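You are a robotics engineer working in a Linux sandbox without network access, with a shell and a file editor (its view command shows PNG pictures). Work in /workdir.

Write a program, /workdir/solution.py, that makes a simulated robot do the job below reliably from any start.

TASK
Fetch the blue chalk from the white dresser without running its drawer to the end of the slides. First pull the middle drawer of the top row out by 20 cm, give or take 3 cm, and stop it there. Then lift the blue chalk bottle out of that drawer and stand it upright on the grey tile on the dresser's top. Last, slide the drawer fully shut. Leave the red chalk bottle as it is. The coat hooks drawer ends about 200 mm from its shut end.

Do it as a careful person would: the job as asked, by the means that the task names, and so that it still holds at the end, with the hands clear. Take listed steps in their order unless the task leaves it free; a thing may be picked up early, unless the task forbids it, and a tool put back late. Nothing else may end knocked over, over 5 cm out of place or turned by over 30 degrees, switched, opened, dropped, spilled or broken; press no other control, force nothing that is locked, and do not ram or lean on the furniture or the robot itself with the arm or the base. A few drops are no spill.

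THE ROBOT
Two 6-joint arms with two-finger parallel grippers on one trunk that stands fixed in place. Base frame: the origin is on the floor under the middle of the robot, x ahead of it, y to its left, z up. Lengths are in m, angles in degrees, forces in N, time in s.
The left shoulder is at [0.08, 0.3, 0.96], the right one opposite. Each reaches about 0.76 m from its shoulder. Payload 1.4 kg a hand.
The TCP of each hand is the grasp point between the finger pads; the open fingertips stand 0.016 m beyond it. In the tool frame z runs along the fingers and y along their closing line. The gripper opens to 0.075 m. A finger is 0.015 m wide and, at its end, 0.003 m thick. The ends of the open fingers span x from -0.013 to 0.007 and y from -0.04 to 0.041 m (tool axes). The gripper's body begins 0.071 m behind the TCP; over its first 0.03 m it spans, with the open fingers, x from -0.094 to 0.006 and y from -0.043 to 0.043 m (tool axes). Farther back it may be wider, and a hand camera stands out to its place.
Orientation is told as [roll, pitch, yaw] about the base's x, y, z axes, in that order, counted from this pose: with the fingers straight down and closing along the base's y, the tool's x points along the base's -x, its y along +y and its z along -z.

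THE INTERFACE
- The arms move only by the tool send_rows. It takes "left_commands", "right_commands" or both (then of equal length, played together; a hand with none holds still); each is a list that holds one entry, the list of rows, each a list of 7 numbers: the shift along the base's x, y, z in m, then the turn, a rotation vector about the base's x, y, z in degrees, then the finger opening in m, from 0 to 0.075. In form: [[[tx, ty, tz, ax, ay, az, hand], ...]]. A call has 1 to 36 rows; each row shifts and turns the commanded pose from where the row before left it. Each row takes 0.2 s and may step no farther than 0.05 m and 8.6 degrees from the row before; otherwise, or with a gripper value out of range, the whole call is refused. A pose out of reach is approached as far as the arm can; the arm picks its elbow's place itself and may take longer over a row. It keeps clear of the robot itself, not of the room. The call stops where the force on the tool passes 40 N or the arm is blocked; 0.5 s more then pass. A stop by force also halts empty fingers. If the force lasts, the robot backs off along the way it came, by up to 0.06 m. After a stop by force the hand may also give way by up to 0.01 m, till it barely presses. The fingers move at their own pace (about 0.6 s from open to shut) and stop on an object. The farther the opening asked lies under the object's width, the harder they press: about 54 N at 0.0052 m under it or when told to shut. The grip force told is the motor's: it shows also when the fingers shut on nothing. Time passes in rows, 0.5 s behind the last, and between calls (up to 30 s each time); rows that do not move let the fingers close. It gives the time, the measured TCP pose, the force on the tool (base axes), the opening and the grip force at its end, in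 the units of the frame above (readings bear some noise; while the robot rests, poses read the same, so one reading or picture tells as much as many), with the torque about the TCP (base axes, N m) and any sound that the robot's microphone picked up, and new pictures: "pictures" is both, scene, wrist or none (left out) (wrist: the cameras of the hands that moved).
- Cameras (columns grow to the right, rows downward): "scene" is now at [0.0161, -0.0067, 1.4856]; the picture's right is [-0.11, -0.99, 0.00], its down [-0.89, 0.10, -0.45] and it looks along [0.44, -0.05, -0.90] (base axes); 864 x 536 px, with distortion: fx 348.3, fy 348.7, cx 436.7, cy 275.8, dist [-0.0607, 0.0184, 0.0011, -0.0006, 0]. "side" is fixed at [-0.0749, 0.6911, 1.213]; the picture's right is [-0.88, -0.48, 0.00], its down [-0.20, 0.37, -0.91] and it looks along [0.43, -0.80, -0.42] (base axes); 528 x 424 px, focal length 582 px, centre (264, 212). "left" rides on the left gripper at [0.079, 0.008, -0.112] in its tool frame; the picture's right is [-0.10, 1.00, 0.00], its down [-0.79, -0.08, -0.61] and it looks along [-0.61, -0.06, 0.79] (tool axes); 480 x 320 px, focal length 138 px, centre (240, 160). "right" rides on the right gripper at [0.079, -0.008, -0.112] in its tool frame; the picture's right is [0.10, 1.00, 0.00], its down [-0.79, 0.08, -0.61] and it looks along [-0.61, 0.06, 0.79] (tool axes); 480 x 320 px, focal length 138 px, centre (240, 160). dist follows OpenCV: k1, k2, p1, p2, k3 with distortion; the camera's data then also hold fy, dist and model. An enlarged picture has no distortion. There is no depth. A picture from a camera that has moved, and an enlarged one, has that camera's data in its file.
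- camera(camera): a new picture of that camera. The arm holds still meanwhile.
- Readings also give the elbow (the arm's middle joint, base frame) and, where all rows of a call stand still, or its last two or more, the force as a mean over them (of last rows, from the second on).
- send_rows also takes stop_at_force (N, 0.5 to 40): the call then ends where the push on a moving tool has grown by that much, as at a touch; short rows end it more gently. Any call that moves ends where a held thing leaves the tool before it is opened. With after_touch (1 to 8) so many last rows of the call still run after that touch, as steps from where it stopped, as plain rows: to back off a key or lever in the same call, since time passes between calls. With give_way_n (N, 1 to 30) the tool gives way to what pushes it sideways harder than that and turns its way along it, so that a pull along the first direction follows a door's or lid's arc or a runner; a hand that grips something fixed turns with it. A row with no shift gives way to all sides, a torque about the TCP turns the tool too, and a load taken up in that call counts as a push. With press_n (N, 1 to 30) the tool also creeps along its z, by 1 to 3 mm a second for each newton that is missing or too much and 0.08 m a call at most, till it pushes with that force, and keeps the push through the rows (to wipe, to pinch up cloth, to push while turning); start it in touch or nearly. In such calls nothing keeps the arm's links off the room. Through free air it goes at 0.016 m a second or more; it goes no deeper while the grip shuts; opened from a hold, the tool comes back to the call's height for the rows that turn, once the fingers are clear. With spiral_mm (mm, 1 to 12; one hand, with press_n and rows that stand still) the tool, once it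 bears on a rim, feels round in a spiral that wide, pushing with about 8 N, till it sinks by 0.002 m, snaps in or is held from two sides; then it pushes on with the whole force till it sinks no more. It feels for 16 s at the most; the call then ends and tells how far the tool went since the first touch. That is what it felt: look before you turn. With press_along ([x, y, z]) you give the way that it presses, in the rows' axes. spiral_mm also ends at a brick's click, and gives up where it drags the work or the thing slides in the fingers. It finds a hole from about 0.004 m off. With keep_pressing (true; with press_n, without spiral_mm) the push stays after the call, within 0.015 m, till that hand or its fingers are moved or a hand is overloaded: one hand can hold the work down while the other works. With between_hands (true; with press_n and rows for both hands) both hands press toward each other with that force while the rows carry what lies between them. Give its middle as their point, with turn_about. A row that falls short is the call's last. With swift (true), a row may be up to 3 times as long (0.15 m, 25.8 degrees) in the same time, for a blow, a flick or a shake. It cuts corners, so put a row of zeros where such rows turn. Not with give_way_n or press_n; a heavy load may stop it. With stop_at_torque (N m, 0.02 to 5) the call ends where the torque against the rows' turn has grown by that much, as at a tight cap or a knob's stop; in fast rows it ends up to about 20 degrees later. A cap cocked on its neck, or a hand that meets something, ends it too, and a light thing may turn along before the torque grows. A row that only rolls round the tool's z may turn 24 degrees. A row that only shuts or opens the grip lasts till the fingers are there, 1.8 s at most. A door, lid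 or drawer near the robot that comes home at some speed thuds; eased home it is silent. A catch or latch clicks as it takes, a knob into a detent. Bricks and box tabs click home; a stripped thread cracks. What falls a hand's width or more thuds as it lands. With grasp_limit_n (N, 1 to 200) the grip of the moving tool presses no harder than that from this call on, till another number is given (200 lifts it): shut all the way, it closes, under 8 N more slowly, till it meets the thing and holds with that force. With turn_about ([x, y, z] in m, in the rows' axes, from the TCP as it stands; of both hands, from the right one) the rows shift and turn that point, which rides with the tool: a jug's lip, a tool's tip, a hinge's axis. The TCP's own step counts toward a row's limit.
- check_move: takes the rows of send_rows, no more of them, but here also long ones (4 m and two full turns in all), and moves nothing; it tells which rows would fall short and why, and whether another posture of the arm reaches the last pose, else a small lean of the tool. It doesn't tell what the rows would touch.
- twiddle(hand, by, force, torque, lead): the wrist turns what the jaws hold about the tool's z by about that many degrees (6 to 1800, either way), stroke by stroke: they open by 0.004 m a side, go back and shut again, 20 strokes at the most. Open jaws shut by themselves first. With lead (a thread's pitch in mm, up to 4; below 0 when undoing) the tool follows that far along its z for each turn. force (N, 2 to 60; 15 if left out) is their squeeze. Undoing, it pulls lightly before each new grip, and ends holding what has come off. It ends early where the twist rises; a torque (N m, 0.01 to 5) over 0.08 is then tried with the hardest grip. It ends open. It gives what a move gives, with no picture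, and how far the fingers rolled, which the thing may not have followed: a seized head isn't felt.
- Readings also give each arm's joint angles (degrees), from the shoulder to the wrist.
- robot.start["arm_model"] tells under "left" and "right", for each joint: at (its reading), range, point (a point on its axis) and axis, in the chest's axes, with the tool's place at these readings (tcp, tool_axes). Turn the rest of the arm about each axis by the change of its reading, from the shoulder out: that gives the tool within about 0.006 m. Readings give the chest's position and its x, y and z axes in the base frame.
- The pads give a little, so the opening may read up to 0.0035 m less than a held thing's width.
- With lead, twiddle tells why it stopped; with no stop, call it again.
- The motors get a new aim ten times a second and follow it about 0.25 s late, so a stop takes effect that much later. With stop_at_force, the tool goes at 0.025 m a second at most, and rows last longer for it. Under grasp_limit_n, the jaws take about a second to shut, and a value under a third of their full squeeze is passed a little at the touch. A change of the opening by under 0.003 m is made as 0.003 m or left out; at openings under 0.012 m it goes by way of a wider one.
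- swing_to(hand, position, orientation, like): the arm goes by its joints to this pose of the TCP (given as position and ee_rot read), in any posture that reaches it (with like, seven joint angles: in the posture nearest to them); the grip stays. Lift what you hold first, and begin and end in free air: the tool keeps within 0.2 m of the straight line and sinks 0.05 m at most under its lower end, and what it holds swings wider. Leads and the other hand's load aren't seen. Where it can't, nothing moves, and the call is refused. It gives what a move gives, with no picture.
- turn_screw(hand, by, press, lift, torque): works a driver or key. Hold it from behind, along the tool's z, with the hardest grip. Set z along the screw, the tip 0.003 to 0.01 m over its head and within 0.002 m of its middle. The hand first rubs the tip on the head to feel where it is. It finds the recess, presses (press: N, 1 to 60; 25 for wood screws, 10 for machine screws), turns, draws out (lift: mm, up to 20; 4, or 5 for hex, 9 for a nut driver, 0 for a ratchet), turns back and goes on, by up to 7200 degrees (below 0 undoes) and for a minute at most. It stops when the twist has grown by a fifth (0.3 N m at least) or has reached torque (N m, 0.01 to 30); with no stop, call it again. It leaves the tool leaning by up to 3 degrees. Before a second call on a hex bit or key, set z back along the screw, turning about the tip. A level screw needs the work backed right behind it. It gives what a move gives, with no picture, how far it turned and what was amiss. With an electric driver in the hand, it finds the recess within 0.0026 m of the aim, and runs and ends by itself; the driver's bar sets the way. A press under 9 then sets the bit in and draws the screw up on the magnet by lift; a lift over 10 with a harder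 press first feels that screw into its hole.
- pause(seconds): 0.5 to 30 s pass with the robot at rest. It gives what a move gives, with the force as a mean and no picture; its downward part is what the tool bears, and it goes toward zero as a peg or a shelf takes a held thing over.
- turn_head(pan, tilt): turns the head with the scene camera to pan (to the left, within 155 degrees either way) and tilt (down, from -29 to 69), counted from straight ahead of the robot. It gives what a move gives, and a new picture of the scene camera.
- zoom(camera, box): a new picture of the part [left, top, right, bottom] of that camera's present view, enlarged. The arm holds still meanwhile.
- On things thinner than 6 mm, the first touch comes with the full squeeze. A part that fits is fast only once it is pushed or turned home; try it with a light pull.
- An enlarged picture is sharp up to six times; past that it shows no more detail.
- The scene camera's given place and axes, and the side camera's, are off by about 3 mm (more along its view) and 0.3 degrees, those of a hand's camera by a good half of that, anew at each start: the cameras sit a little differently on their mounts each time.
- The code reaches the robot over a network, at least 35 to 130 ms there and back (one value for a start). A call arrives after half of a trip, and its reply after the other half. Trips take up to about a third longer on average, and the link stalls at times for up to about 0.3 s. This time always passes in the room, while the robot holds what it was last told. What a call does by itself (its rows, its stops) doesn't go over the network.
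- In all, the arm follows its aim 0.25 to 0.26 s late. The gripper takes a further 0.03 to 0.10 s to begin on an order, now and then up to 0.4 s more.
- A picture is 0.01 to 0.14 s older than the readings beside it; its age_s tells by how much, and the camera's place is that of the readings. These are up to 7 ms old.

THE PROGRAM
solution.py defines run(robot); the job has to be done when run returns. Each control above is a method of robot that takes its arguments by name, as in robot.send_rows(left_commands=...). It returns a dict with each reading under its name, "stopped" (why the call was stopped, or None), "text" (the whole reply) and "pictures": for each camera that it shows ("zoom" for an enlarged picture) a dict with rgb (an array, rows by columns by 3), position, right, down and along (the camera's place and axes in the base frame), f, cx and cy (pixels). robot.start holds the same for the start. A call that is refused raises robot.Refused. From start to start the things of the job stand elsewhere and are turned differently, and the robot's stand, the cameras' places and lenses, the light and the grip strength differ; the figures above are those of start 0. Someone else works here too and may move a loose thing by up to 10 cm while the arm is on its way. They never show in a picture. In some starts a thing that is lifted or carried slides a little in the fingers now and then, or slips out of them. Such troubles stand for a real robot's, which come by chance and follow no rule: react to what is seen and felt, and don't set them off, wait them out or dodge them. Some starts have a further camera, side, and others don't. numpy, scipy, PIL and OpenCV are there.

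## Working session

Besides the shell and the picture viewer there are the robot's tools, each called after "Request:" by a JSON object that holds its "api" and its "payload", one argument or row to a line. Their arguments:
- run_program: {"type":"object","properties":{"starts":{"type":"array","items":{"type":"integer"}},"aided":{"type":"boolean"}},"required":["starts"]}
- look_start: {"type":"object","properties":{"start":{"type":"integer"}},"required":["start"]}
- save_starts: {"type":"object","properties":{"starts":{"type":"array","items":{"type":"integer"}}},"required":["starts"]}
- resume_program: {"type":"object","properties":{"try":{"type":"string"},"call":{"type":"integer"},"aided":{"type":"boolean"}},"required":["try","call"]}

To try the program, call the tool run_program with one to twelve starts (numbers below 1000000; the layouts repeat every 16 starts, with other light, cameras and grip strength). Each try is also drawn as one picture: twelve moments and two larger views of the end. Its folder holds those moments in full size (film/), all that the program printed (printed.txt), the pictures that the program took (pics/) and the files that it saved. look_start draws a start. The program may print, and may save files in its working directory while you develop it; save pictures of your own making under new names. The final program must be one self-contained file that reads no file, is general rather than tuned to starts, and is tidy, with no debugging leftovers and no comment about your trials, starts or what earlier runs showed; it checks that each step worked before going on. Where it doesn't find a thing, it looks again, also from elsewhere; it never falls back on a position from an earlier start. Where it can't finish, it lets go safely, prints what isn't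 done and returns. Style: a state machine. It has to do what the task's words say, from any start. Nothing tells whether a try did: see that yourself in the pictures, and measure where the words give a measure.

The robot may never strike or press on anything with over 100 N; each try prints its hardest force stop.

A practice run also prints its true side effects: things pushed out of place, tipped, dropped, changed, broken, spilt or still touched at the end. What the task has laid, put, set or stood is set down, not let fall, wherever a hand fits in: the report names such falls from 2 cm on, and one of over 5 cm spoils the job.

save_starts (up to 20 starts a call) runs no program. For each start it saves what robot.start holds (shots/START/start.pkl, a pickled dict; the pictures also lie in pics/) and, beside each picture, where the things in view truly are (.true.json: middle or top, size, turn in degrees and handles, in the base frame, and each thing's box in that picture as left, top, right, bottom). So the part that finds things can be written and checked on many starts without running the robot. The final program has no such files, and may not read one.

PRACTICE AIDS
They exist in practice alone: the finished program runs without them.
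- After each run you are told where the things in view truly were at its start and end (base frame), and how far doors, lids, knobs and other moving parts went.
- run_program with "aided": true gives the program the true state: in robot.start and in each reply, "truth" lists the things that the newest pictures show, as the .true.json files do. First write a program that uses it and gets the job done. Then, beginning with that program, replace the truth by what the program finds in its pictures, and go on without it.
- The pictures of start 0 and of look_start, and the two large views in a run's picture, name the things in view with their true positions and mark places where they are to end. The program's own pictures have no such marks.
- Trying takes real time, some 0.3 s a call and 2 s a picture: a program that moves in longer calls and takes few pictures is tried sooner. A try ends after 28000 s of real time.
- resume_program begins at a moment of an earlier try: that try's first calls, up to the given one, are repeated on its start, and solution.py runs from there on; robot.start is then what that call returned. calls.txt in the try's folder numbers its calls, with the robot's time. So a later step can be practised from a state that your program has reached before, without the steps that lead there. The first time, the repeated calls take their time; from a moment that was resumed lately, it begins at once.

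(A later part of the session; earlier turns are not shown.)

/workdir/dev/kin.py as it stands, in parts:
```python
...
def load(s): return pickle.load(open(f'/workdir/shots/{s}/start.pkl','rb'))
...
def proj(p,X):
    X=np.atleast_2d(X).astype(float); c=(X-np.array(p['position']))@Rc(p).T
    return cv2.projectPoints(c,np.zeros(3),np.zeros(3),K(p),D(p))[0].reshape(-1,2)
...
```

```bash
cd /workdir && cat src/20_plan.py src/40_body.py dev/harness.py dev/t1.py
```

```text
# --------------------------------------------------------------------------- planning

def bottle_spheres(tilt, height):
    """Spheres (tool frame) over an upright bottle, held at this tilt so far above its foot."""
    balls = [(0.017 * x, 0.017 * y, 0.010, 0.010) for x, y, _ in level(np.arange(0, 360, 60.0))]
    balls += [(0, 0, z, BOTTLE_RADIUS + 0.002) for z in (0.035, 0.065, 0.095)]
    balls += [(0, 0, 0.128, 0.014), (0, 0, 0.152, 0.009)]
    balls = np.array(balls)
    balls[:, :3] = (balls[:, :3] - height * UP) @ level_jaws(0.0, tilt)
    return balls


class Checker:
    """Tells how much room one arm has, with what it carries, in given tool poses."""

    def __init__(self, arm, room, opening, others, load=None):
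        self.arm, self.room, self.others = arm, room, others
        self.balls = hand_spheres(opening) if load is None else np.vstack([hand_spheres(opening), load])

    def spheres(self, p, axes):
        slack, centres, radii = self.arm.solve(p, axes)
        carried = p[..., None, :] + self.balls[:, :3] @ np.swapaxes(axes, -1, -2)
        return slack, np.concatenate([centres, carried], axis=-2), np.r_[radii, self.balls[:, 3]]

    def gaps(self, p, axes):
        """The joints' slack and each sphere's distance from whatever is nearest."""
        slack, centres, radii = self.spheres(p, axes)
        gap = np.minimum(self.room.distance(centres), box_distance(centres, *PLATE_BOX))
        gap = np.minimum(gap, np.linalg.norm(centres[..., :2] - MAST[:2], axis=-1) - MAST[2])
        carried = slice(-len(self.balls), None)
        from_base = np.linalg.norm(centres[..., carried, :2] - self.arm.base[:2], axis=-1)
        gap[..., carried] = np.minimum(gap[..., carried], from_base - PEDESTAL_RADIUS)
        for ball in self.others:
            gap = np.minimum(gap, np.linalg.norm(centres - ball[:3], axis=-1) - ball[3])
        return slack, gap - radii

    def margins(self, p, axes):
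        slack, gaps = self.gaps(p, axes)
        return slack, gaps.min(axis=-1)

    def line_margins(self, p, axes, shift, steps=4):
        """The least margins along straight moves by shift."""
        found = [self.margins(p + shift * s, axes) for s in np.linspace(0, 1, steps + 1)]
        return np.min([f[0] for f in found], axis=0), np.min([f[1] for f in found], axis=0)

    def route(self, start, goal, guesses):
        """A clear path of poses from start to goal, or None.

        Each guess is a list of (point, share of the turn) on the way. Guesses are relaxed in order
        till one keeps nearly as much room as the ends allow; else the roomiest is taken.
        """
        turn = turn_between(start[1], goal[1])
        end_slack, end_gap = self.margins(np.array([start[0], goal[0]]), np.array([start[1], goal[1]]))
        best, best_rating = None, 0.0
        for guess in guesses:
            corners = np.array([[*p, ARC * np.linalg.norm(turn) * s, s] for p, s in [(start[0], 0), *guess, (goal[0], 1)]])
            run = np.r_[0, np.cumsum(np.linalg.norm(np.diff(corners[:, :4], axis=0), axis=1) + 1e-6)]
            at = np.linspace(0, run[-1], int(np.clip(run[-1] / 0.018, 4, 50)))
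            knots = np.stack([np.interp(at, run, column) for column in corners.T], axis=1)
            axes = turned(start[1], knots[:, 4:] * turn)
            p, axes = self.relax(knots[:, :3], axes)
            fine_p, fine_axes = resample(p, axes, np.linspace(0, 1, 4 * len(p)))
            slack, gap = self.margins(fine_p, fine_axes)
            away = np.linalg.norm(fine_p[:, None] - p[[0, -1]], axis=-1)
            fair_gap = np.minimum((end_gap - 0.004 + 0.2 * away).min(axis=1), 0.02)
            rating = min(1 + (gap - fair_gap).min() / 0.014, 1 + (slack.min() - min(end_slack.min() - 2, 4)) / 4)
            if rating > best_rating:
                best, best_rating = (p, axes), rating
            if rating >= 0.9:
                break
        return best

    def relax(self, p, axes):
        """Pull a chain of poses taut while pushing it off obstacles and joint limits."""
        def poses(x):
            return x[..., :3], turned(axes, x[..., 3:] / ARC * UP)

        def strain(x):
            slack, gaps = self.gaps(*poses(x))
            near = np.maximum(ROOM_WANTED - gaps, 0)
            return np.concatenate([0.003 * np.maximum(20 - slack, 0)[..., None], 25 * near * near], axis=-1)

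        def cost(x):
            return np.sum(strain(x) ** 2) + TAUTNESS * np.sum(np.diff(x, axis=0) ** 2)

        n = len(p)
        x = np.c_[p, np.zeros(n)]
        chain = np.diff(np.eye(n), axis=0)
        chain = TAUTNESS * np.kron(chain.T @ chain, np.eye(4))
        damping, now = 1.0, cost(x)
        for _ in range(40):
            probes = strain(x + 1e-3 * np.vstack([np.zeros(4), np.eye(4)])[:, None])
            slope = np.moveaxis((probes[1:] - probes[0]) / 1e-3, 0, -1)
            hessian = chain + block_diag(*(np.swapaxes(slope, 1, 2) @ slope))
            gradient = chain @ x.ravel() + np.einsum("nsk,ns->nk", slope, probes[0]).ravel()
            step = np.linalg.solve(hessian[4:-4, 4:-4] + damping * np.eye(4 * n - 8), -gradient[4:-4])
            trial = x + np.pad(step.reshape(-1, 4), ((1, 1), (0, 0))) / max(1, np.abs(step).max() / 0.03)
            then = cost(trial)
            if then < now:
                x, now, damping = trial, then, damping / 3
            else:
                damping *= 5
            if np.abs(step).max() < 3e-4:
                break
        return poses(x)


def path_run(p, axes):
    """The length along a path at each of its poses, turns included."""
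    turns = Rotation.from_matrix(axes[1:] @ np.swapaxes(axes[:-1], 1, 2)).magnitude()
    return np.r_[0, np.cumsum(np.maximum(np.linalg.norm(np.diff(p, axis=0), axis=1), ARC * turns) + 1e-9)]


def resample(p, axes, shares):
    """The poses at these shares of a path's length."""
    run = path_run(p, axes)
    at = np.clip(shares, 0, 1) * run[-1]
    return (np.stack([np.interp(at, run, column) for column in p.T], axis=1),
            Slerp(run, Rotation.from_matrix(axes))(at).as_matrix())


# --------------------------------------------------------------------------- motion

class Trouble(Exception):
    """A step cannot be carried out as planned."""


class Body:
    """The robot's arms: their readings, and the poses that they were last told to hold."""

    def __init__(self, robot):
        self.robot, self.reading = robot, robot.start
        chest = np.array(robot.start["chest position"], float)
        self.arms = {hand: Arm(robot.start["arm_model"][hand], chest) for hand in HANDS}
        self.grip = {hand: WIDE_OPEN for hand in HANDS}
        self.aim = {hand: self.pose(hand) for hand in HANDS}

    def pose(self, hand):
        turn = Rotation.from_euler("xyz", self.reading[hand + "_ee_rot"], degrees=True)
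        return np.array(self.reading[hand + "_position"], float), turn.as_matrix() @ TOOL_AT_ZERO

    def width(self, hand):
        return self.reading[hand + "_width"]

    def force(self, hand):
        return np.array(self.reading[hand + "_force"], float)

    def send(self, hand, rows, **options):
        """Play rows; tells whether they ran to their end."""
        self.reading = self.robot.send_rows(**{hand + "_commands": [rows]}, **options)
        self.grip[hand] = rows[-1][6]
        return not self.reading["stopped"] and "out of reach" not in self.reading["text"]

    def rows(self, hand, p, axes, step):
        """Rows that lead the aim along a path, starting and ending gently."""
        p = np.vstack([self.aim[hand][0], p])
        axes = np.concatenate([[self.aim[hand][1]], axes])
        count = int(np.ceil(path_run(p, axes)[-1] / step)) + 2
        pace = np.minimum(np.minimum(np.arange(1, count + 1), np.arange(count, 0, -1)), 3)
        p, axes = resample(p, axes, np.r_[0, np.cumsum(pace)] / pace.sum())
        turns = Rotation.from_matrix(axes[1:] @ np.swapaxes(axes[:-1], 1, 2)).as_rotvec(degrees=True)
        return np.c_[np.diff(p, axis=0), turns, np.full(count, self.grip[hand])]

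    def can_follow(self, hand, p, axes):
        """Whether the robot itself finds the whole path within reach."""
        length = path_run(np.vstack([self.aim[hand][0], p]), np.concatenate([[self.aim[hand][1]], axes]))[-1]
        rows = self.rows(hand, p, axes, max(length / 32, 0.02))
        return "fall short" not in self.robot.check_move(**{hand + "_commands": [rows.tolist()]})["text"]

    def follow(self, hand, p, axes, step, **options):
        """Move along a path; tells whether the hand got to its end."""
        rows = self.rows(hand, p, axes, step)
        for part in np.array_split(rows, int(np.ceil(len(rows) / 36))):
            if not self.send(hand, part.tolist(), **options):
                self.aim[hand] = self.pose(hand)
                return False
        self.aim[hand] = p[-1], axes[-1]
        return True

    def glide(self, hand, p, axes, step, **options):
        return self.follow(hand, [p], [axes], step, **options)

    def nudge(self, hand, shift, step, **options):
        p, axes = self.aim[hand]
        return self.glide(hand, p + shift, axes, step, **options)

    def settle(self, hand, p, axes, within=0.003, step=0.01):
        """Bring the measured pose, in free air, to the given one; tells whether it got near."""
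        for _ in range(4):
            now_p, now_axes = self.pose(hand)
            miss, twist = p - now_p, turn_between(now_axes, axes)
            if np.linalg.norm(miss) < within and np.linalg.norm(twist) < np.radians(2):
                break
            aim_p, aim_axes = self.aim[hand]
            if np.linalg.norm(aim_p + miss - p) > 0.03 or not self.glide(hand, aim_p + miss, turned(aim_axes, twist), step):
                break
        return np.linalg.norm(p - self.pose(hand)[0]) < 3 * within

    def set_grip(self, hand, opening, **options):
        self.send(hand, [[0, 0, 0, 0, 0, 0, opening]], **options)

    def rest(self, hand):
        self.send(hand, [[0, 0, 0, 0, 0, 0, self.grip[hand]]] * 2)

    def unload(self, hand):
        """Bring the aim back to where the hand is, so that it stops pressing."""
        self.glide(hand, *self.pose(hand), 0.008)


# ---- dev harness
import pickle, time
np.set_printoptions(precision=4, suppress=True, linewidth=200)
class Logged:
    def __init__(s, robot):
        s._r = robot; s.start = robot.start; s.Refused = robot.Refused; s.log = [('start', {}, robot.start)]; s.f = open('log.txt', 'w'); s.t0=time.process_time()
    def note(s, *a):
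        print(*a, file=s.f, flush=True)
    def __getattr__(s, name):
        fn = getattr(s._r, name)
        def call(**k):
            r = fn(**k); s.log.append((name, k, r))
            if name == 'send_rows':
                for h in ('left', 'right'):
                    if h + '_commands' in k:
                        rows = np.array(k[h + '_commands'][0])
                        extra = [l for l in r['text'].split('\n') if not l.startswith(('t:', 'left_', 'right_', 'chest', 'head', 'left joints', 'right joints'))]
                        s.note(f"  [{len(s.log)-1}] t{r['t']} {h[0]} n{len(rows)} d{(rows[:,:3].sum(0)*1000).round(0)} a{rows[:,3:6].sum(0).round(0)} g{rows[-1,6]:.3f} ->", r[h + '_position'], r[h + '_ee_rot'], 'F', r[h + '_force'], 'w', r[h + '_width'], r[h + '_grip_force'], r['stopped'] or '', extra or '')
            else: s.note(f"  [{len(s.log)-1}] {name}", k if name != 'check_move' else r['text'])
            return r
        return call
    def save(s):
        pickle.dump(s.log, open('log.pkl', 'wb'))
def run(robot):
    robot=Logged(robot)
    try: go(robot)
    finally: robot.save()
def go(robot):
    b=Body(robot)
    d=[t for t in robot.start['truth'] if t['name']=='coat hooks drawer'][0]; H=np.array(d['handles'][0]); n=-unit(d['axis'])
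    room=Room(H*[1,1,0],np.degrees(np.arctan2(n[1],n[0])))
    def park(h):
        s=1 if h=='left' else -1
        az=np.clip(s*(room.yaw+s*40),25,100)*s
        return b.arms[h].base+level(az)*0.24, level_jaws(az,10.)
    def travel(h,goal,step=.03):
        st=b.pose(h); b.aim[h]=st
        c=Checker(b.arms[h],room,b.grip[h],[]); t=time.process_time()
        top=max(st[0][2],goal[0][2])
        path=c.route(st,goal,[[([*st[0][:2],top],0),([*goal[0][:2],top],1)],[]])
        sl,g=c.margins(*path); robot.note('route',len(g),sl.min(),g.min(),time.process_time()-t)
        b.follow(h,*path,step)
    for h in HANDS:
        p,R=b.pose(h); base=b.arms[h].base
        b.glide(h,base+unit((p-base)*[1,1,0])*.25,R,.03); travel(h,park(h))
    az=np.degrees(np.arctan2(H[1],H[0]))
    if abs(H[0]-.462)<.001 and abs(H[1]+.05)<.001 or room.yaw>10:
        pass
    robot.turn_head(pan=az,tilt=57)
    def zoom(P,w):
        c=robot.log[-1][2]['pictures'].get('scene') or zoom.c; zoom.c=c
        X=P-c['position']; u=c['cx']+c['f']*(X@c['right'])/(X@c['along']); v=c['cy']+c['f']*(X@c['down'])/(X@c['along'])
        return robot.zoom(camera='scene',box=[int(u-w),int(v-w*.62),int(u+w),int(v+w*.62)])
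    zoom(H,72)
    h=min(HANDS,key=lambda h:np.linalg.norm(b.arms[h].base-H)+(0.01 if h=='left' else 0)); side=1 if h=='left' else -1
    R=bar_jaws(room.yaw,35.,side,0.)
    b.set_grip(h,.034)
    travel(h,(H-R[:,2]*.055,R)); b.settle(h,H-R[:,2]*.055,R)
    robot.zoom(camera=h,box=[90,20,390,220])
    b.glide(h,H-R[:,2]*.025,R,.008)
    robot.zoom(camera=h,box=[90,20,390,220])
    b.glide(h,H+R[:,2]*.002,R,.006); b.set_grip(h,0.)
    robot.zoom(camera=h,box=[90,20,390,220])
    p0=b.pose(h)[0]; c=Checker(b.arms[h],room,0.01,[])
    def tilt_for(p,margin=0.):
        t=np.arange(35,-6,-1.); Rs=bar_jaws(room.yaw,t,np.full(len(t),side),0*t); _,ce,r=c.spheres(p+0*Rs[...,0],Rs)
        ok=(box_distance(ce,*PLATE_BOX)-r).min(-1)>margin
        return t[np.argmax(ok)] if ok.any() else t[-1]
    J=lambda t:bar_jaws(room.yaw,t,side,0.)
    b.nudge(h,-n*.07,.008)
    lag=(b.pose(h)[0]-b.aim[h][0])@n; robot.note('T lag',lag,b.force(h)@n)
    t=max(tilt_for(p0-n*(.2+1.5*lag+.003)),13-250*lag); robot.note('tilt',t)
    b.glide(h,b.aim[h][0]-n*.06,J(t),.01)
    for i in range(8):
        done=(p0-b.pose(h)[0])@n-.0004*(b.force(h)@n)
        if done>.196: break
        p=b.aim[h][0]-n*min(.2-done,.07)
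        while not b.can_follow(h,[p],[J(t)]) and t>-4: t-=2
        if t<=-4: break
        b.glide(h,p,J(t),.008)
    robot.note('T pulled',(p0-b.pose(h)[0])@n,b.force(h)@n,t); room.opening=.2
    p,R=b.pose(h); t=max(min(tilt_for(p,.003),30),15); b.glide(h,p,J(t),.008); robot.note('T unloaded',(p0-b.pose(h)[0])@n,b.force(h)@n,t)
    b.set_grip(h,.028)
    p,R=b.pose(h); b.nudge(h,unit(-R[:,2]+UP*.5)*.045,.008)
    travel(h,park(h)); b.set_grip(h,.075)
    robot.turn_head(pan=az,tilt=57)
    zoom(H-n*.2,72)
    r=zoom(H-n*.05,110)
    for t in r['truth']:
        if t['name'] in('coat hook','chalk bottle') and t['centre'][2]<.8: robot.note('T',t['name'],room.local(np.array(t['centre'])),t['tilt'])
        if t['name']=='coat hooks drawer': robot.note('T open',t['now'])
```

```bash
cd /workdir && cat dev/kin.py dev/mont.py; nproc; free -g
```

```text
import numpy as np, pickle, json, cv2
from scipy.spatial.transform import Rotation as Rot
def load(s): return pickle.load(open(f'/workdir/shots/{s}/start.pkl','rb'))
def truth(s,c='scene'): return json.load(open(f'/workdir/shots/{s}/pics/000_{c}.true.json'))['things']
def K(p): return np.array([[p['f'],0,p['cx']],[0,p.get('fy',p['f']),p['cy']],[0,0,1.]])
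def D(p): return np.array(p.get('dist',np.zeros(5)),float)
def Rc(p): return np.array([p['right'],p['down'],p['along']],float)
def proj(p,X):
    X=np.atleast_2d(X).astype(float); c=(X-np.array(p['position']))@Rc(p).T
    return cv2.projectPoints(c,np.zeros(3),np.zeros(3),K(p),D(p))[0].reshape(-1,2)
def rays(p,uv):
    n=cv2.undistortPoints(np.array(uv,float).reshape(-1,1,2),K(p),D(p)).reshape(-1,2)
    d=np.c_[n,np.ones(len(n))]@Rc(p); return d/np.linalg.norm(d,axis=1,keepdims=True)
def onz(p,uv,z):
    d=rays(p,uv); o=np.array(p['position']); return o+d*((z-o[2])/d[:,2])[:,None]
def onx(p,uv,x):
    d=rays(p,uv); o=np.array(p['position']); return o+d*((x-o[0])/d[:,0])[:,None]
def tri(pa,ua,pb,ub):
    A=np.zeros((3,3));b=np.zeros(3)
    for p,u in ((pa,ua),(pb,ub)):
        d=rays(p,[u])[0]; M=np.eye(3)-np.outer(d,d); A+=M; b+=M@np.array(p['position'])
    return np.linalg.solve(A,b)

R0=np.diag([-1.,1,-1])
def rpy2R(r): return Rot.from_euler('xyz',r,degrees=True).as_matrix()@R0
def R2rpy(R): return Rot.from_matrix(R@R0).as_euler('xyz',degrees=True)
def rod(a,t):
    Kx=np.array([[0,-a[2],a[1]],[a[2],0,-a[0]],[-a[1],a[0],0]]); return np.eye(3)+np.sin(t)*Kx+(1-np.cos(t))*Kx@Kx
class Arm:
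    def __init__(s,m):
        s.idx=[i for i,a in enumerate(m['axis']) if np.linalg.norm(a)>0.5]
        s.q0=np.radians(m['at'])[s.idx]; s.lim=np.radians(m['range'])[s.idx]
        s.P=np.array(m['point'])[s.idx]+[0,0,.96]; s.A=np.array(m['axis'])[s.idx]; s.A/=np.linalg.norm(s.A,axis=1,keepdims=True)
        s.t=np.array(m['tcp'])+[0,0,.96]; s.R=Rot.from_matrix(np.array(m['tool_axes']).T).as_matrix()
    def fk(s,q):
        R=np.eye(3);t=np.zeros(3);P=[];A=[]
        for i in range(6):
            P.append(R@s.P[i]+t);A.append(R@s.A[i])
            r=rod(s.A[i],q[i]-s.q0[i]); t=t+R@(s.P[i]-r@s.P[i]); R=R@r
        return R@s.t+t,R@s.R,np.array(P),np.array(A)
    def ik(s,p,R,q=None,it=60):
        q=s.q0.copy() if q is None else q.copy()
        for _ in range(it):
            t,r,P,A=s.fk(q); e=np.r_[p-t,0.2*Rot.from_matrix(R@r.T).as_rotvec()]
            if np.linalg.norm(e)<2e-4: return q,True
            J=np.vstack([np.cross(A,t-P).T,0.2*A.T])
            dq=J.T@np.linalg.solve(J@J.T+1e-4*np.eye(6),e); dq*=min(1,0.4/np.abs(dq).max())
            q=np.clip(q+dq,s.lim[:,0],s.lim[:,1])
        return q,False
    def margin(s,q): return np.degrees(np.minimum(q-s.lim[:,0],s.lim[:,1]-q).min())
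import sys,cv2,numpy as np
out=sys.argv[1]; cols=int(sys.argv[2]); W=int(sys.argv[3]); fs=sys.argv[4:]
ims=[]
for f in fs:
    im=cv2.imread(f); im=cv2.resize(im,(W,int(im.shape[0]*W/im.shape[1])),interpolation=cv2.INTER_AREA if W<im.shape[1] else cv2.INTER_CUBIC)
    cv2.putText(im,f.replace('runs/','').replace('/pics','').replace('.png',''),(4,14),0,.45,(0,255,255),1); ims.append(im)
H=max(i.shape[0] for i in ims); ims=[np.pad(i,((0,H-i.shape[0]),(0,0),(0,0))) for i in ims]
while len(ims)%cols: ims.append(np.zeros_like(ims[0]))
cv2.imwrite(out,np.vstack([np.hstack(ims[i:i+cols]) for i in range(0,len(ims),cols)]))
2
               total        used        free      shared  buff/cache   available
Mem:               3           0           3           0           0           3
Swap:              0           0           0
```

```bash
cd /workdir && for s in 0 1 3 4 5 6 7 8 9 10 11 12; do echo == $s; grep -E "^(T|route|tilt)" runs/008_start$s/log.txt; done; ls runs/008_start0/pics runs/008_start0
```

```text
== 0
route 12 16.151089601574242 0.0491366478125724 0.020753350000000004
route 12 17.546182680396228 0.04397438455143992 0.021874822000000016
route 48 25.422867771114554 0.03906620283859522 0.11306996600000008
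T lag 0.020352847127297846 10.1
tilt 11.0
T pulled 0.2026 9.6 9.0
T unloaded 0.2006 2.1 21.0
route 46 25.81971636237371 0.006846103468806236 0.14253141800000002
T open 0.2022
T chalk bottle [-0.046  0.042  0.673] 0
== 1
route 12 17.45754490312521 0.0491366478125724 0.02252887299999995
route 12 16.346666242938696 0.04913664781257237 0.024915244999999975
route 50 25.37254252425842 0.03906620283859528 0.113023612
T lag 0.031452847127297845 14.6
tilt 35.0
T pulled 0.20649999999999996 14.2 35.0
T unloaded 0.20389999999999997 -1.6 30
route 48 25.856801409238088 0.030619902854256954 0.11949364200000001
T open 0.1984
T chalk bottle [-0.025  0.043  0.673] 0
== 3
route 13 17.668990662181542 0.0491366478125724 0.025090166000000025
route 12 17.07684351982364 0.043505055241134134 0.02153782900000001
route 48 25.238875717622918 0.03906620283859522 0.10569640299999994
T lag 0.029552847127297888 15.3
tilt 6.0
T pulled 0.2052 16.4 2.0
T unloaded 0.20189999999999997 2.6 20.0
route 48 25.819467293620434 0.0025924530032314166 0.15338230500000005
T open 0.1938
T chalk bottle [-0.02  -0.042  0.673] 0
== 4
route 13 17.80500358572469 0.04913664781257237 0.024108090999999998
route 12 17.68940752079037 0.0491366478125724 0.021952902000000107
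route 49 25.130857069774592 0.03906620283859517 0.12303499800000006
T lag 0.03175284712729792 15.9
tilt 23.0
T pulled 0.21100000000000002 15.8 23.0
T unloaded 0.20790000000000003 0.8 30
route 47 25.86142164205144 0.013026164572781579 0.17032976999999994
T open 0.2006
T chalk bottle [-0.077 -0.041  0.673] 0
== 5
route 13 17.42392638825784 0.049136647812572425 0.02333760100000004
route 13 17.384967313117926 0.04913664781257237 0.02128374200000005
route 50 25.2451263225701 0.03906620283859517 0.111211324
T lag 0.030652847127297933 16.7
tilt 24.0
T pulled 0.20730000000000004 13.3 24.0
T unloaded 0.20430000000000004 1.7 30
route 49 25.901074919529904 0.01578285931442576 0.19059299100000004
T open 0.2004
T chalk bottle [-0.079 -0.055  0.673] 0
== 6
route 12 17.12598233948097 0.04913664781257237 0.018593496000000043
route 12 17.302618502290812 0.044744510692068286 0.02119012500000006
route 49 25.276293877961493 0.03906620283859522 0.1051462230000001
T lag 0.03285284712729786 16.7
tilt 4.786788218175536
T pulled 0.20299999999999996 17.4 0.7867882181755359
T unloaded 0.19999999999999996 3.2 21.0
route 47 25.839070141903505 0.004120098559757292 0.163273008
T open 0.1959
T chalk bottle [-0.079 -0.     0.673] 0
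== 7
route 13 17.342642179012955 0.04913664781257237 0.021892562999999976
route 13 17.36908139758117 0.04913664781257234 0.022873449999999962
route 50 25.14992060452768 0.03906620283859528 0.10921497000000002
T lag 0.030652847127297933 14.9
tilt 35.0
T pulled 0.20629999999999998 14.6 35.0
T unloaded 0.2032 0.0 30
route 48 25.860447099758815 0.0318257082514005 0.15287054999999994
T open 0.2004
T chalk bottle [-0.089 -0.032  0.673] 0
== 8
route 12 17.17233403624313 0.0491366478125724 0.022527163000000017
route 12 17.049915435893382 0.04913664781257237 0.022310816000000067
route 50 25.092679192437245 0.03906620283859528 0.11638584499999993
T lag 0.023752847127297916 11.4
tilt 27.0
T pulled 0.20420000000000005 9.5 27.0
T unloaded 0.20180000000000003 -0.7 30
route 49 25.797466370327825 0.02043872737696066 0.18215132700000003
T open 0.1982
T chalk bottle [0.    0.006 0.673] 0
== 9
route 12 17.224660895854598 0.0491366478125724 0.022699570000000002
route 12 17.464622271971294 0.0491366478125724 0.024430487000000056
route 50 25.001547015673523 0.03906620283859517 0.11693731799999996
T lag 0.023752847127297916 11.0
tilt 27.0
T pulled 0.20480000000000004 11.2 27.0
T unloaded 0.2025 -0.4 30
route 49 25.861790032695097 0.020021966197565605 0.1914743350000001
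T open 0.1989
T chalk bottle [0.015 0.038 0.673] 0
== 10
route 18 17.620443601513415 0.0491366478125724 0.03130750900000001
route 8 17.083322219225096 0.04913664781257237 0.012641303999999964
route 46 24.729162040001 0.03906620283859521 0.15494598400000004
T lag 0.017587605491273195 11.808683245815345
tilt 14.0
T pulled 0.20506096654409883 11.172287142747452 14.0
T unloaded 0.2030103568786578 3.747665940288702 24.0
route 46 25.825004870581694 -0.007267969593620367 0.19542423499999995
T open 0.199
T chalk bottle [ 0.0424 -0.0679  0.673 ] 0
== 11
route 12 17.307734903767326 0.049100098250023615 0.021350350000000018
route 12 16.874728900627133 0.04913664781257237 0.02211436999999994
route 50 25.39340532399015 0.03906620283859528 0.117099387
T lag 0.02545284712729784 15.3
tilt 35.0
T pulled 0.2041 11.0 35.0
T unloaded 0.2017 1.2 30
route 47 25.858574089393286 0.029228723166286143 0.145007538
T open 0.2021
T chalk bottle [-0.016 -0.015  0.673] 0
== 12
route 12 17.341683552093187 0.04913664781257237 0.022154419000000036
route 12 17.15949049094769 0.04913664781257237 0.020373733999999977
route 50 25.14850787406796 0.03906620283859528 0.10982952200000007
T lag 0.02635284712729785 13.3
tilt 35.0
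T pulled 0.20530000000000004 11.7 35.0
T unloaded 0.20270000000000005 -0.5 30
route 48 25.876345595914785 0.03173638331087234 0.15100206699999996
T open 0.2002
T chalk bottle [-0.026  0.023  0.673] 0
runs/008_start0:
calls.txt
film
film.png
log.pkl
log.txt
pics
printed.txt
solution.py

runs/008_start0/pics:
000_left.json
000_left.png
000_right.json
000_right.png
000_scene.json
000_scene.png
000_side.json
000_side.png
006_scene.json
006_scene.png
007_zoom.json
007_zoom.png
012_zoom.json
012_zoom.png
014_zoom.json
014_zoom.png
018_zoom.json
018_zoom.png
035_scene.json
035_scene.png
036_zoom.json
036_zoom.png
037_zoom.json
037_zoom.png
```

View /workdir/start0/pics/000_scene.png

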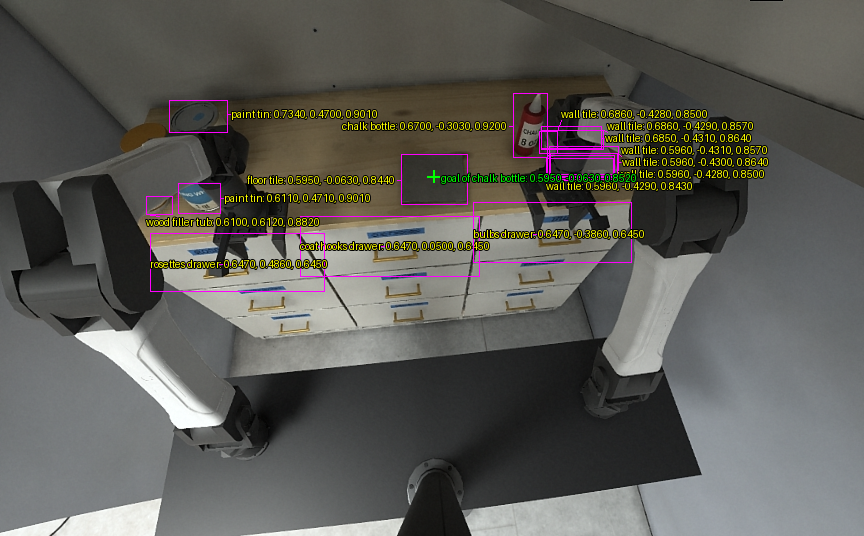

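```bash
cd /workdir && f=""; for s in 0 1 3 4 5 6 7 8 9 10 11 12; do f="$f $(ls runs/008_start$s/pics/*_zoom.png | tail -1)"; done; python3 dev/mont.py dev/a.png 4 460 $f;  f=""; for s in 0 3 7 10; do f="$f $(ls runs/008_start$s/pics/*_scene.png | tail -2)"; done; python3 dev/mont.py dev/b.png 2 864 $f
```

```text
(no output)
```

View /workdir/dev/a.png

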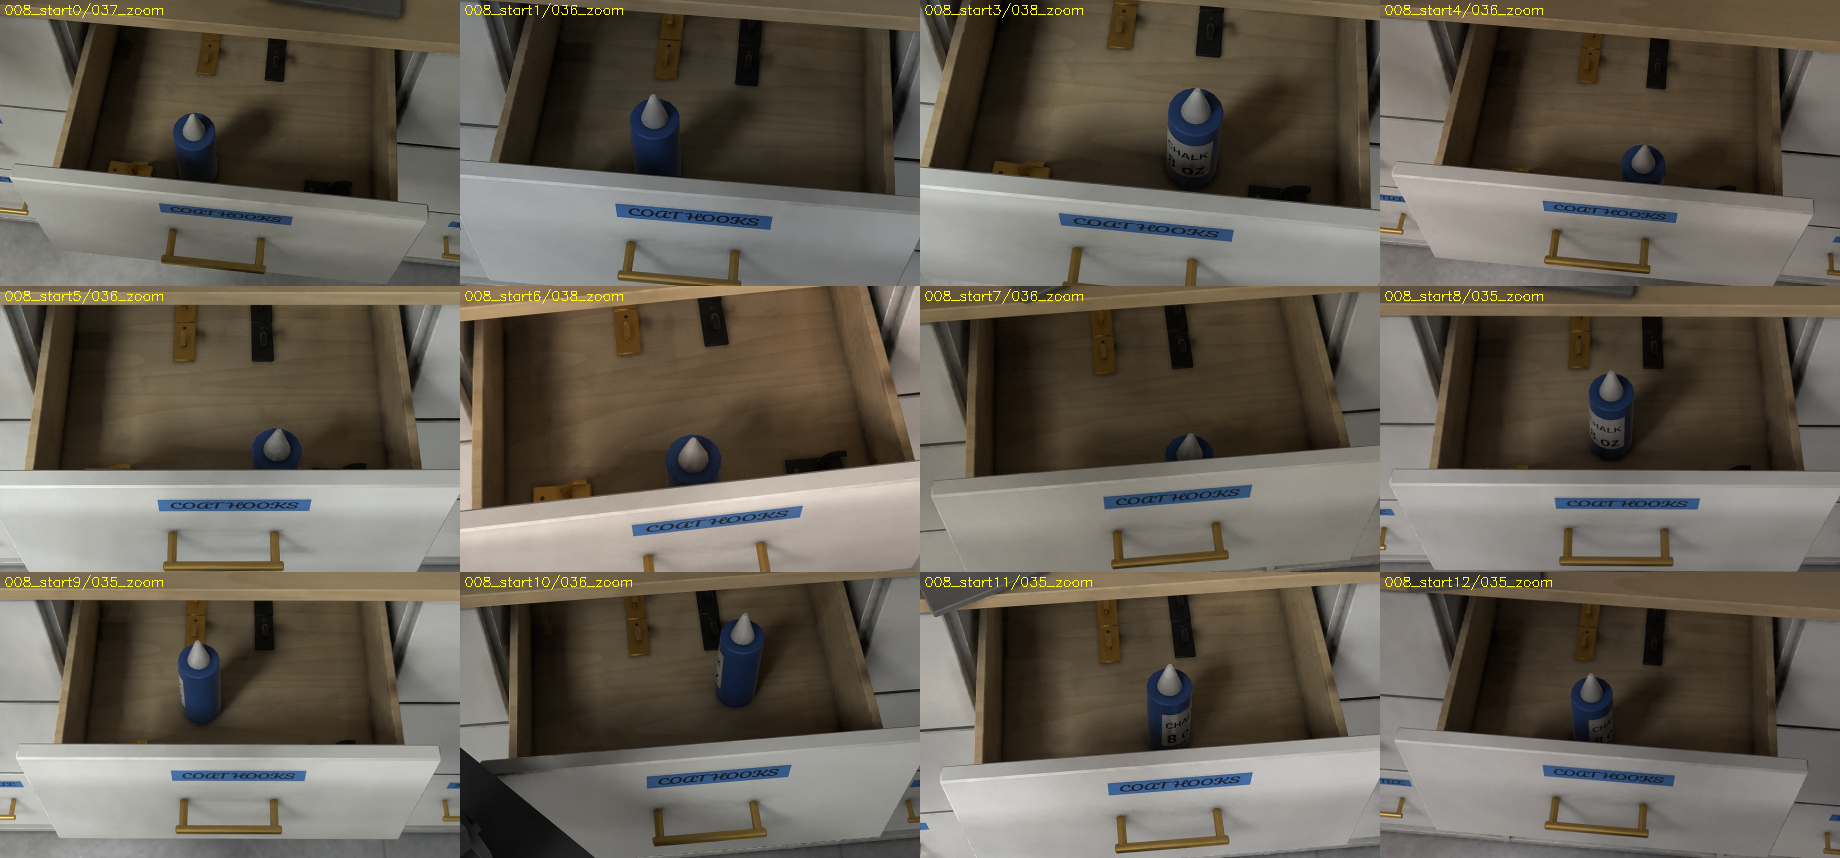

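View /workdir/dev/b.png

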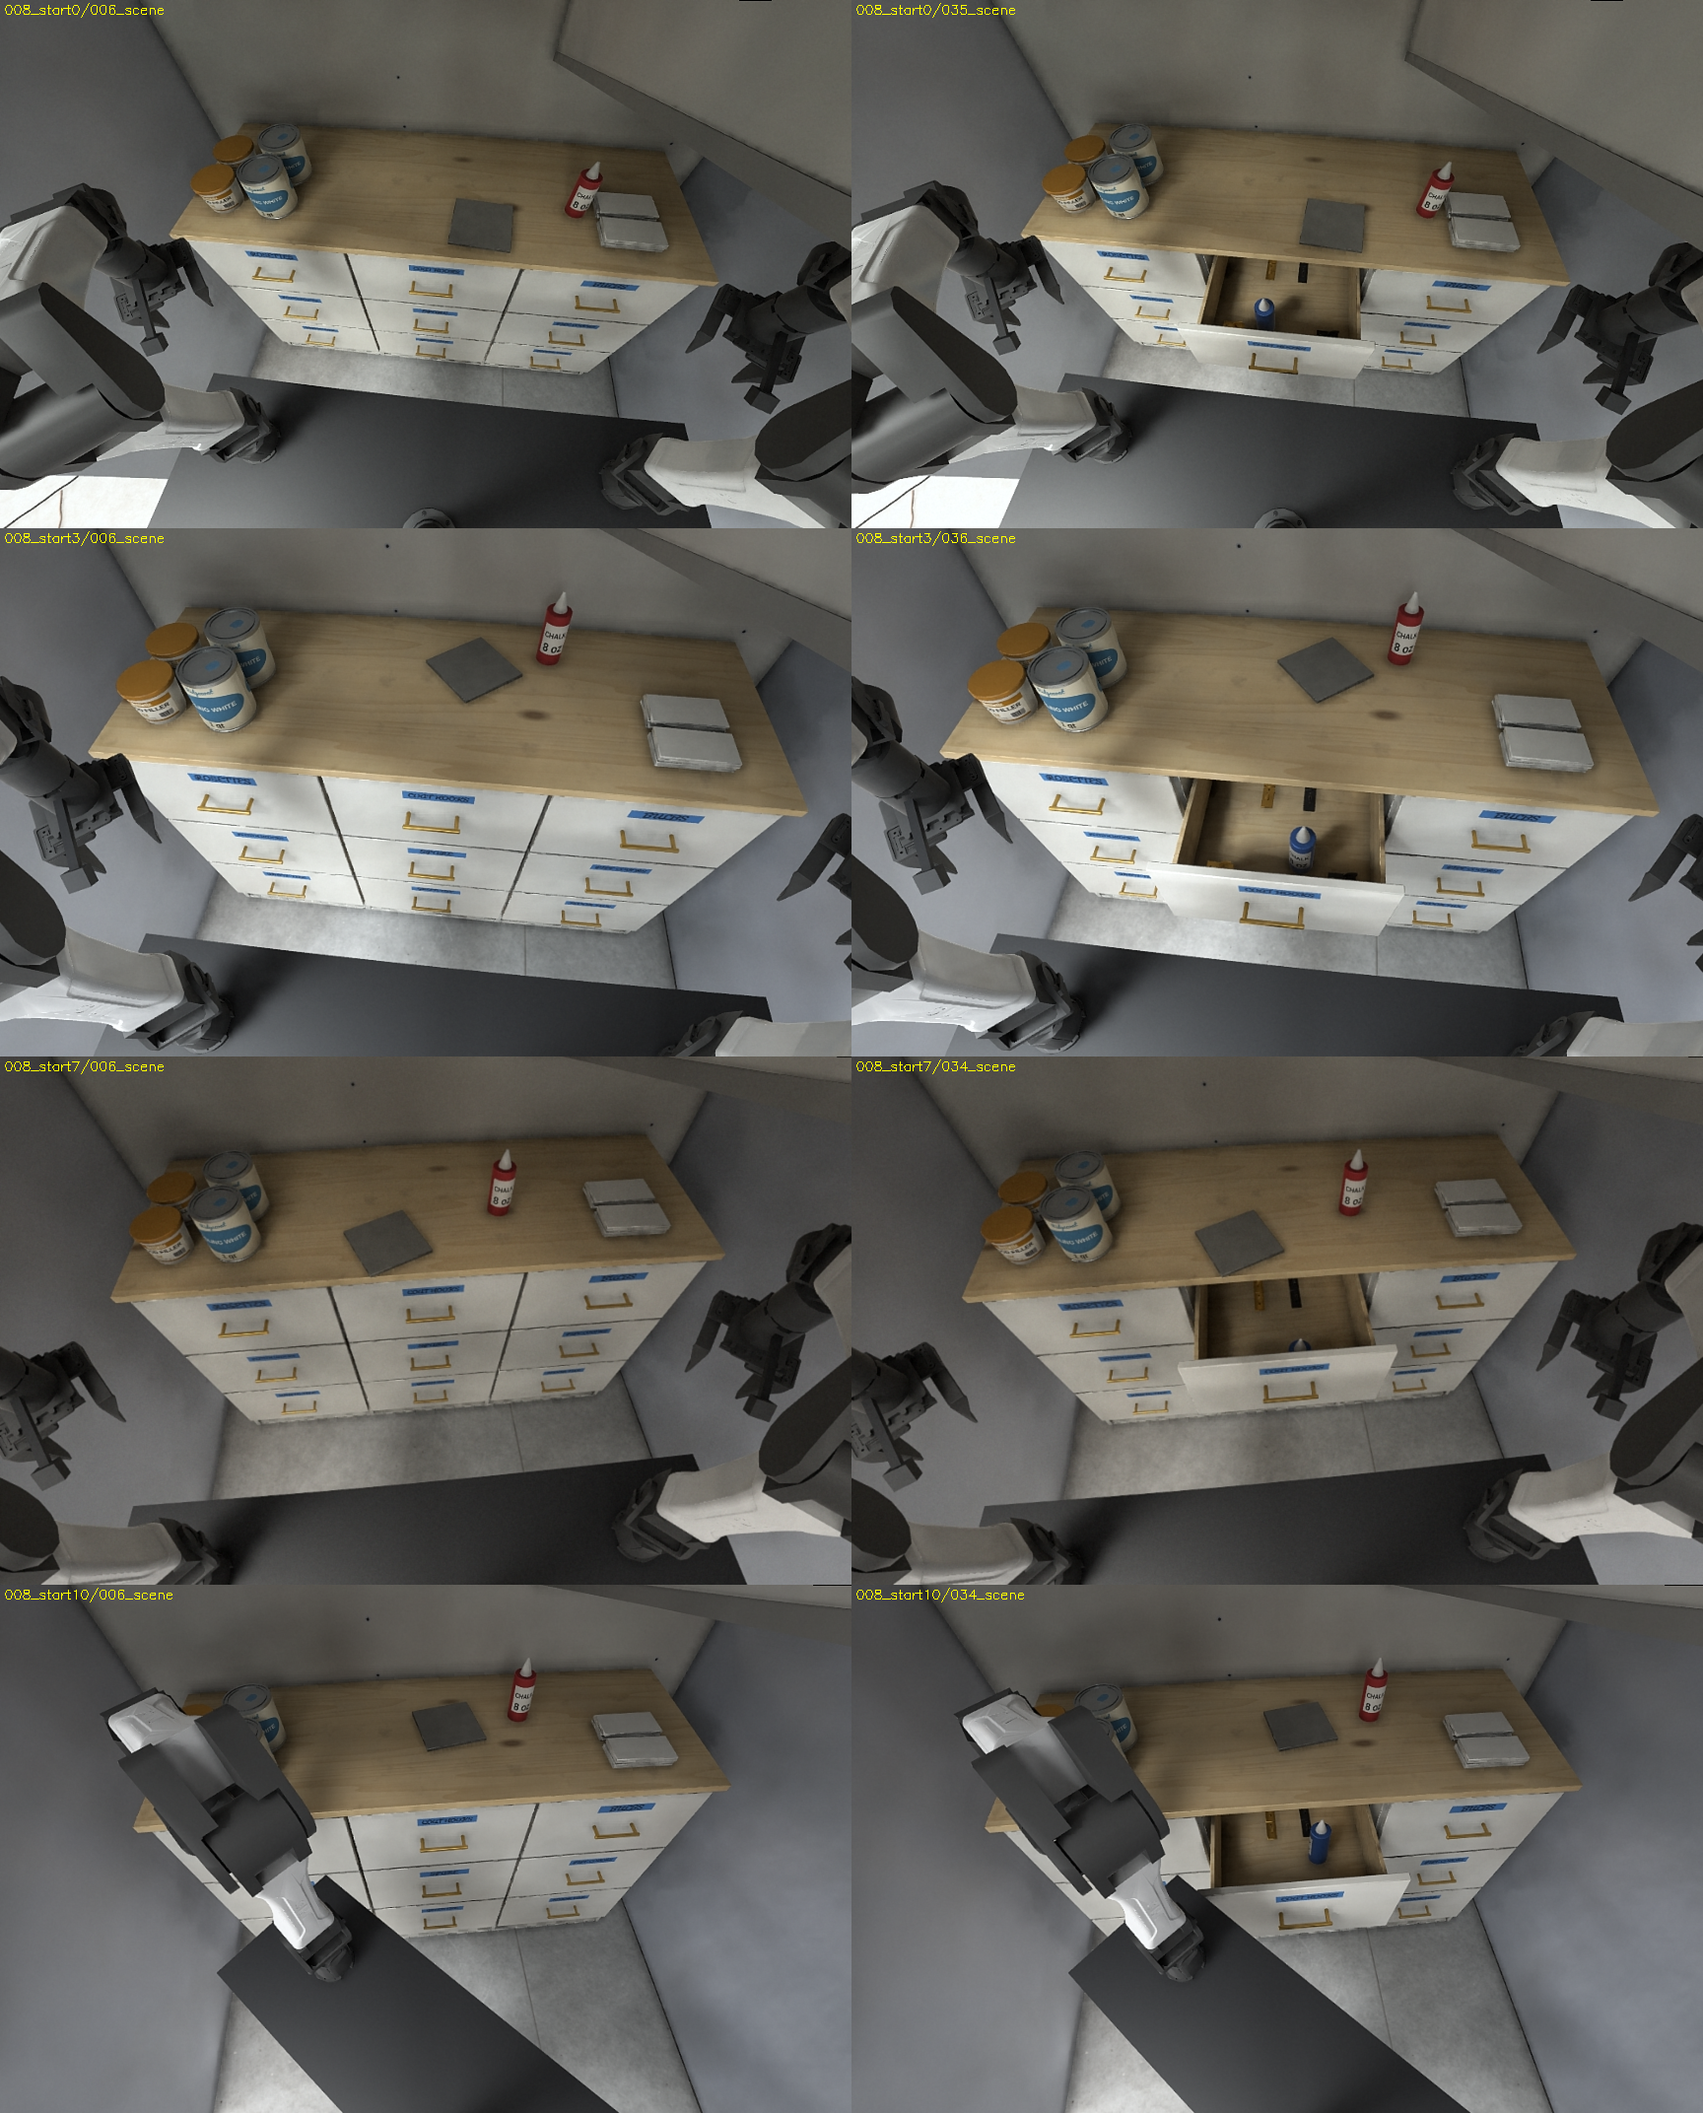

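```bash
cd /workdir && cat > dev/data.py <<'E'
import pickle,glob,numpy as np,sys,cv2
sys.path.insert(0,'/workdir/dev')
def src(*names):
    g={}
    exec(''.join(open(f).read() for f in sorted(glob.glob('/workdir/src/*.py'))),g); return g
def log(run,s): return pickle.load(open(f'/workdir/runs/{run:03d}_start{s}/log.pkl','rb'))
def pics(L): return [(i,n,k,c,p,r.get('truth')) for i,(n,k,r) in enumerate(L) for c,p in (r.get('pictures') or {}).items()]
S8=[0,1,3,4,5,6,7,8,9,10,11,12]
np.set_printoptions(precision=3,suppress=True,linewidth=200)
E
cat > dev/c1.py <<'E'
from data import *; import kin
L=log(8,0)
for i,n,k,c,p,t in pics(L): print(i,n,k,c,p['rgb'].shape,{a:(np.round(b,3) if a!='rgb' and not isinstance(b,str) else '') for a,b in p.items()} if i in(6,7,12) else '')
for t in L[6][2]['truth']: print(t)
for s in S8:
    L=log(8,s); P=[x for x in pics(L) if x[3]=='scene'][1]; p=P[4]; T=P[5]
    d=[t for t in T if t['name']=='coat hooks drawer'][0]; H=np.array(d['handles'][0]); n=-np.array(d['axis']); l=np.cross([0,0,1],n)
    def col(X):
        u,v=kin.proj(p,X)[0]; return cv2.getRectSubPix(p['rgb'],(3,3),(u,v)).reshape(-1,3).mean(0).round()
    g=lambda nm:np.array([t for t in T if t['name']==nm][-1]['centre'])
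    print(s,'white',col(H+n*.035+l*.14),'wood',col(H+n*.07-l*.3+[0,0,.137]),'tile',col(g('floor tile')),'wall',col(g('wall tile')+[0,0,.01]),'brass',col(H))
E
cd dev && python3 c1.py
```

```text
0 start {} scene (536, 864, 3) 
0 start {} right (320, 480, 3) 
0 start {} left (320, 480, 3) 
0 start {} side (424, 528, 3) 
5 turn_head {'pan': np.float64(6.176801182604219), 'tilt': 57} scene (536, 864, 3) 
6 zoom {'camera': 'scene', 'box': [366, 255, 510, 344]} zoom (538, 864, 3) {'position': array([0.024, 0.007, 1.493]), 'right': array([ 0.106, -0.994,  0.   ]), 'down': array([-0.833, -0.089, -0.545]), 'along': array([ 0.542,  0.058, -0.838]), 'f': np.float64(2080.4), 'cx': np.float64(423.9), 'cy': np.float64(126.7), 'age_s': np.float64(0.035), 'rgb': ''}
10 zoom {'camera': 'left', 'box': [90, 20, 390, 220]} zoom (320, 480, 3) 
12 zoom {'camera': 'left', 'box': [90, 20, 390, 220]} zoom (320, 480, 3) {'position': array([0.388, 0.13 , 0.826]), 'right': array([ 0.818, -0.096,  0.568]), 'down': array([-0.412, -0.786,  0.461]), 'along': array([ 0.402, -0.611, -0.682]), 'f': np.float64(221.5), 'cx': np.float64(240.0), 'cy': np.float64(224.0), 'age_s': np.float64(0.022), 'rgb': ''}
15 zoom {'camera': 'left', 'box': [90, 20, 390, 220]} zoom (320, 480, 3) 
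28 turn_head {'pan': np.float64(6.176801182604219), 'tilt': 57} scene (536, 864, 3) 
29 zoom {'camera': 'scene', 'box': [357, 331, 501, 420]} zoom (538, 864, 3) 
30 zoom {'camera': 'scene', 'box': [326, 248, 546, 385]} zoom (538, 864, 3) 
{'name': 'coat hooks drawer', 'centre': [0.647, 0.05, 0.645], 'handles': [[0.462, 0.05, 0.703]], 'moves': 'slides', 'axis': [-1.0, 0.0, 0.0], 'now': 0.0, 'shut_open': [0.0, 0.32]}
{'name': 'floor tile', 'centre': [0.595, -0.063, 0.844], 'size': [0.15, 0.15, 0.009], 'yaw': -4.0, 'tilt': 0, 'foot_top_z': [0.84, 0.849]}
{'name': 'wall tile', 'centre': [0.596, -0.43, 0.864], 'size': [0.15, 0.075, 0.007], 'yaw': -91.0, 'tilt': 0, 'foot_top_z': [0.861, 0.868]}
{'name': 'wall tile', 'centre': [0.596, -0.431, 0.857], 'size': [0.15, 0.075, 0.007], 'yaw': -91.0, 'tilt': 0, 'foot_top_z': [0.854, 0.861]}
{'name': 'wall tile', 'centre': [0.596, -0.428, 0.85], 'size': [0.15, 0.075, 0.007], 'yaw': -89.0, 'tilt': 0, 'foot_top_z': [0.847, 0.854]}
{'name': 'wall tile', 'centre': [0.596, -0.429, 0.843], 'size': [0.15, 0.075, 0.007], 'yaw': -90.0, 'tilt': 0, 'foot_top_z': [0.84, 0.847]}
{'name': 'paint tin', 'centre': [0.611, 0.471, 0.901], 'size': [0.106, 0.106, 0.122], 'yaw': -92.0, 'tilt': 0, 'foot_top_z': [0.84, 0.962]}
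{'name': 'wood filler tub', 'centre': [0.61, 0.612, 0.882], 'size': [0.104, 0.104, 0.084], 'yaw': -88.0, 'tilt': 0, 'foot_top_z': [0.84, 0.924]}
0 white [188. 189. 179.] wood [118. 103.  76.] tile [66. 66. 60.] wall [98. 98. 90.] brass [142. 129.  95.]Traceback (most recent call last):
  File "/workdir/dev/c1.py", line 11, in <module>
    print(s,'white',col(H+n*.035+l*.14),'wood',col(H+n*.07-l*.3+[0,0,.137]),'tile',col(g('floor tile')),'wall',col(g('wall tile')+[0,0,.01]),'brass',col(H))
                                                                                                                   ~^^^^^^^^^^^^^
  File "/workdir/dev/c1.py", line 10, in <lambda>
    g=lambda nm:np.array([t for t in T if t['name']==nm][-1]['centre'])
                         ~~~~~~~~~~~~~~~~~~~~~~~~~~~~~~~^^^^
IndexError: list index out of range
```

```bash
cd /workdir && f=""; for s in 0 1 7 10; do f="$f $(ls runs/008_start$s/pics/*_zoom.png | head -4)"; done; python3 dev/mont.py dev/a.png 4 460 $f
```

```text
(no output)
```

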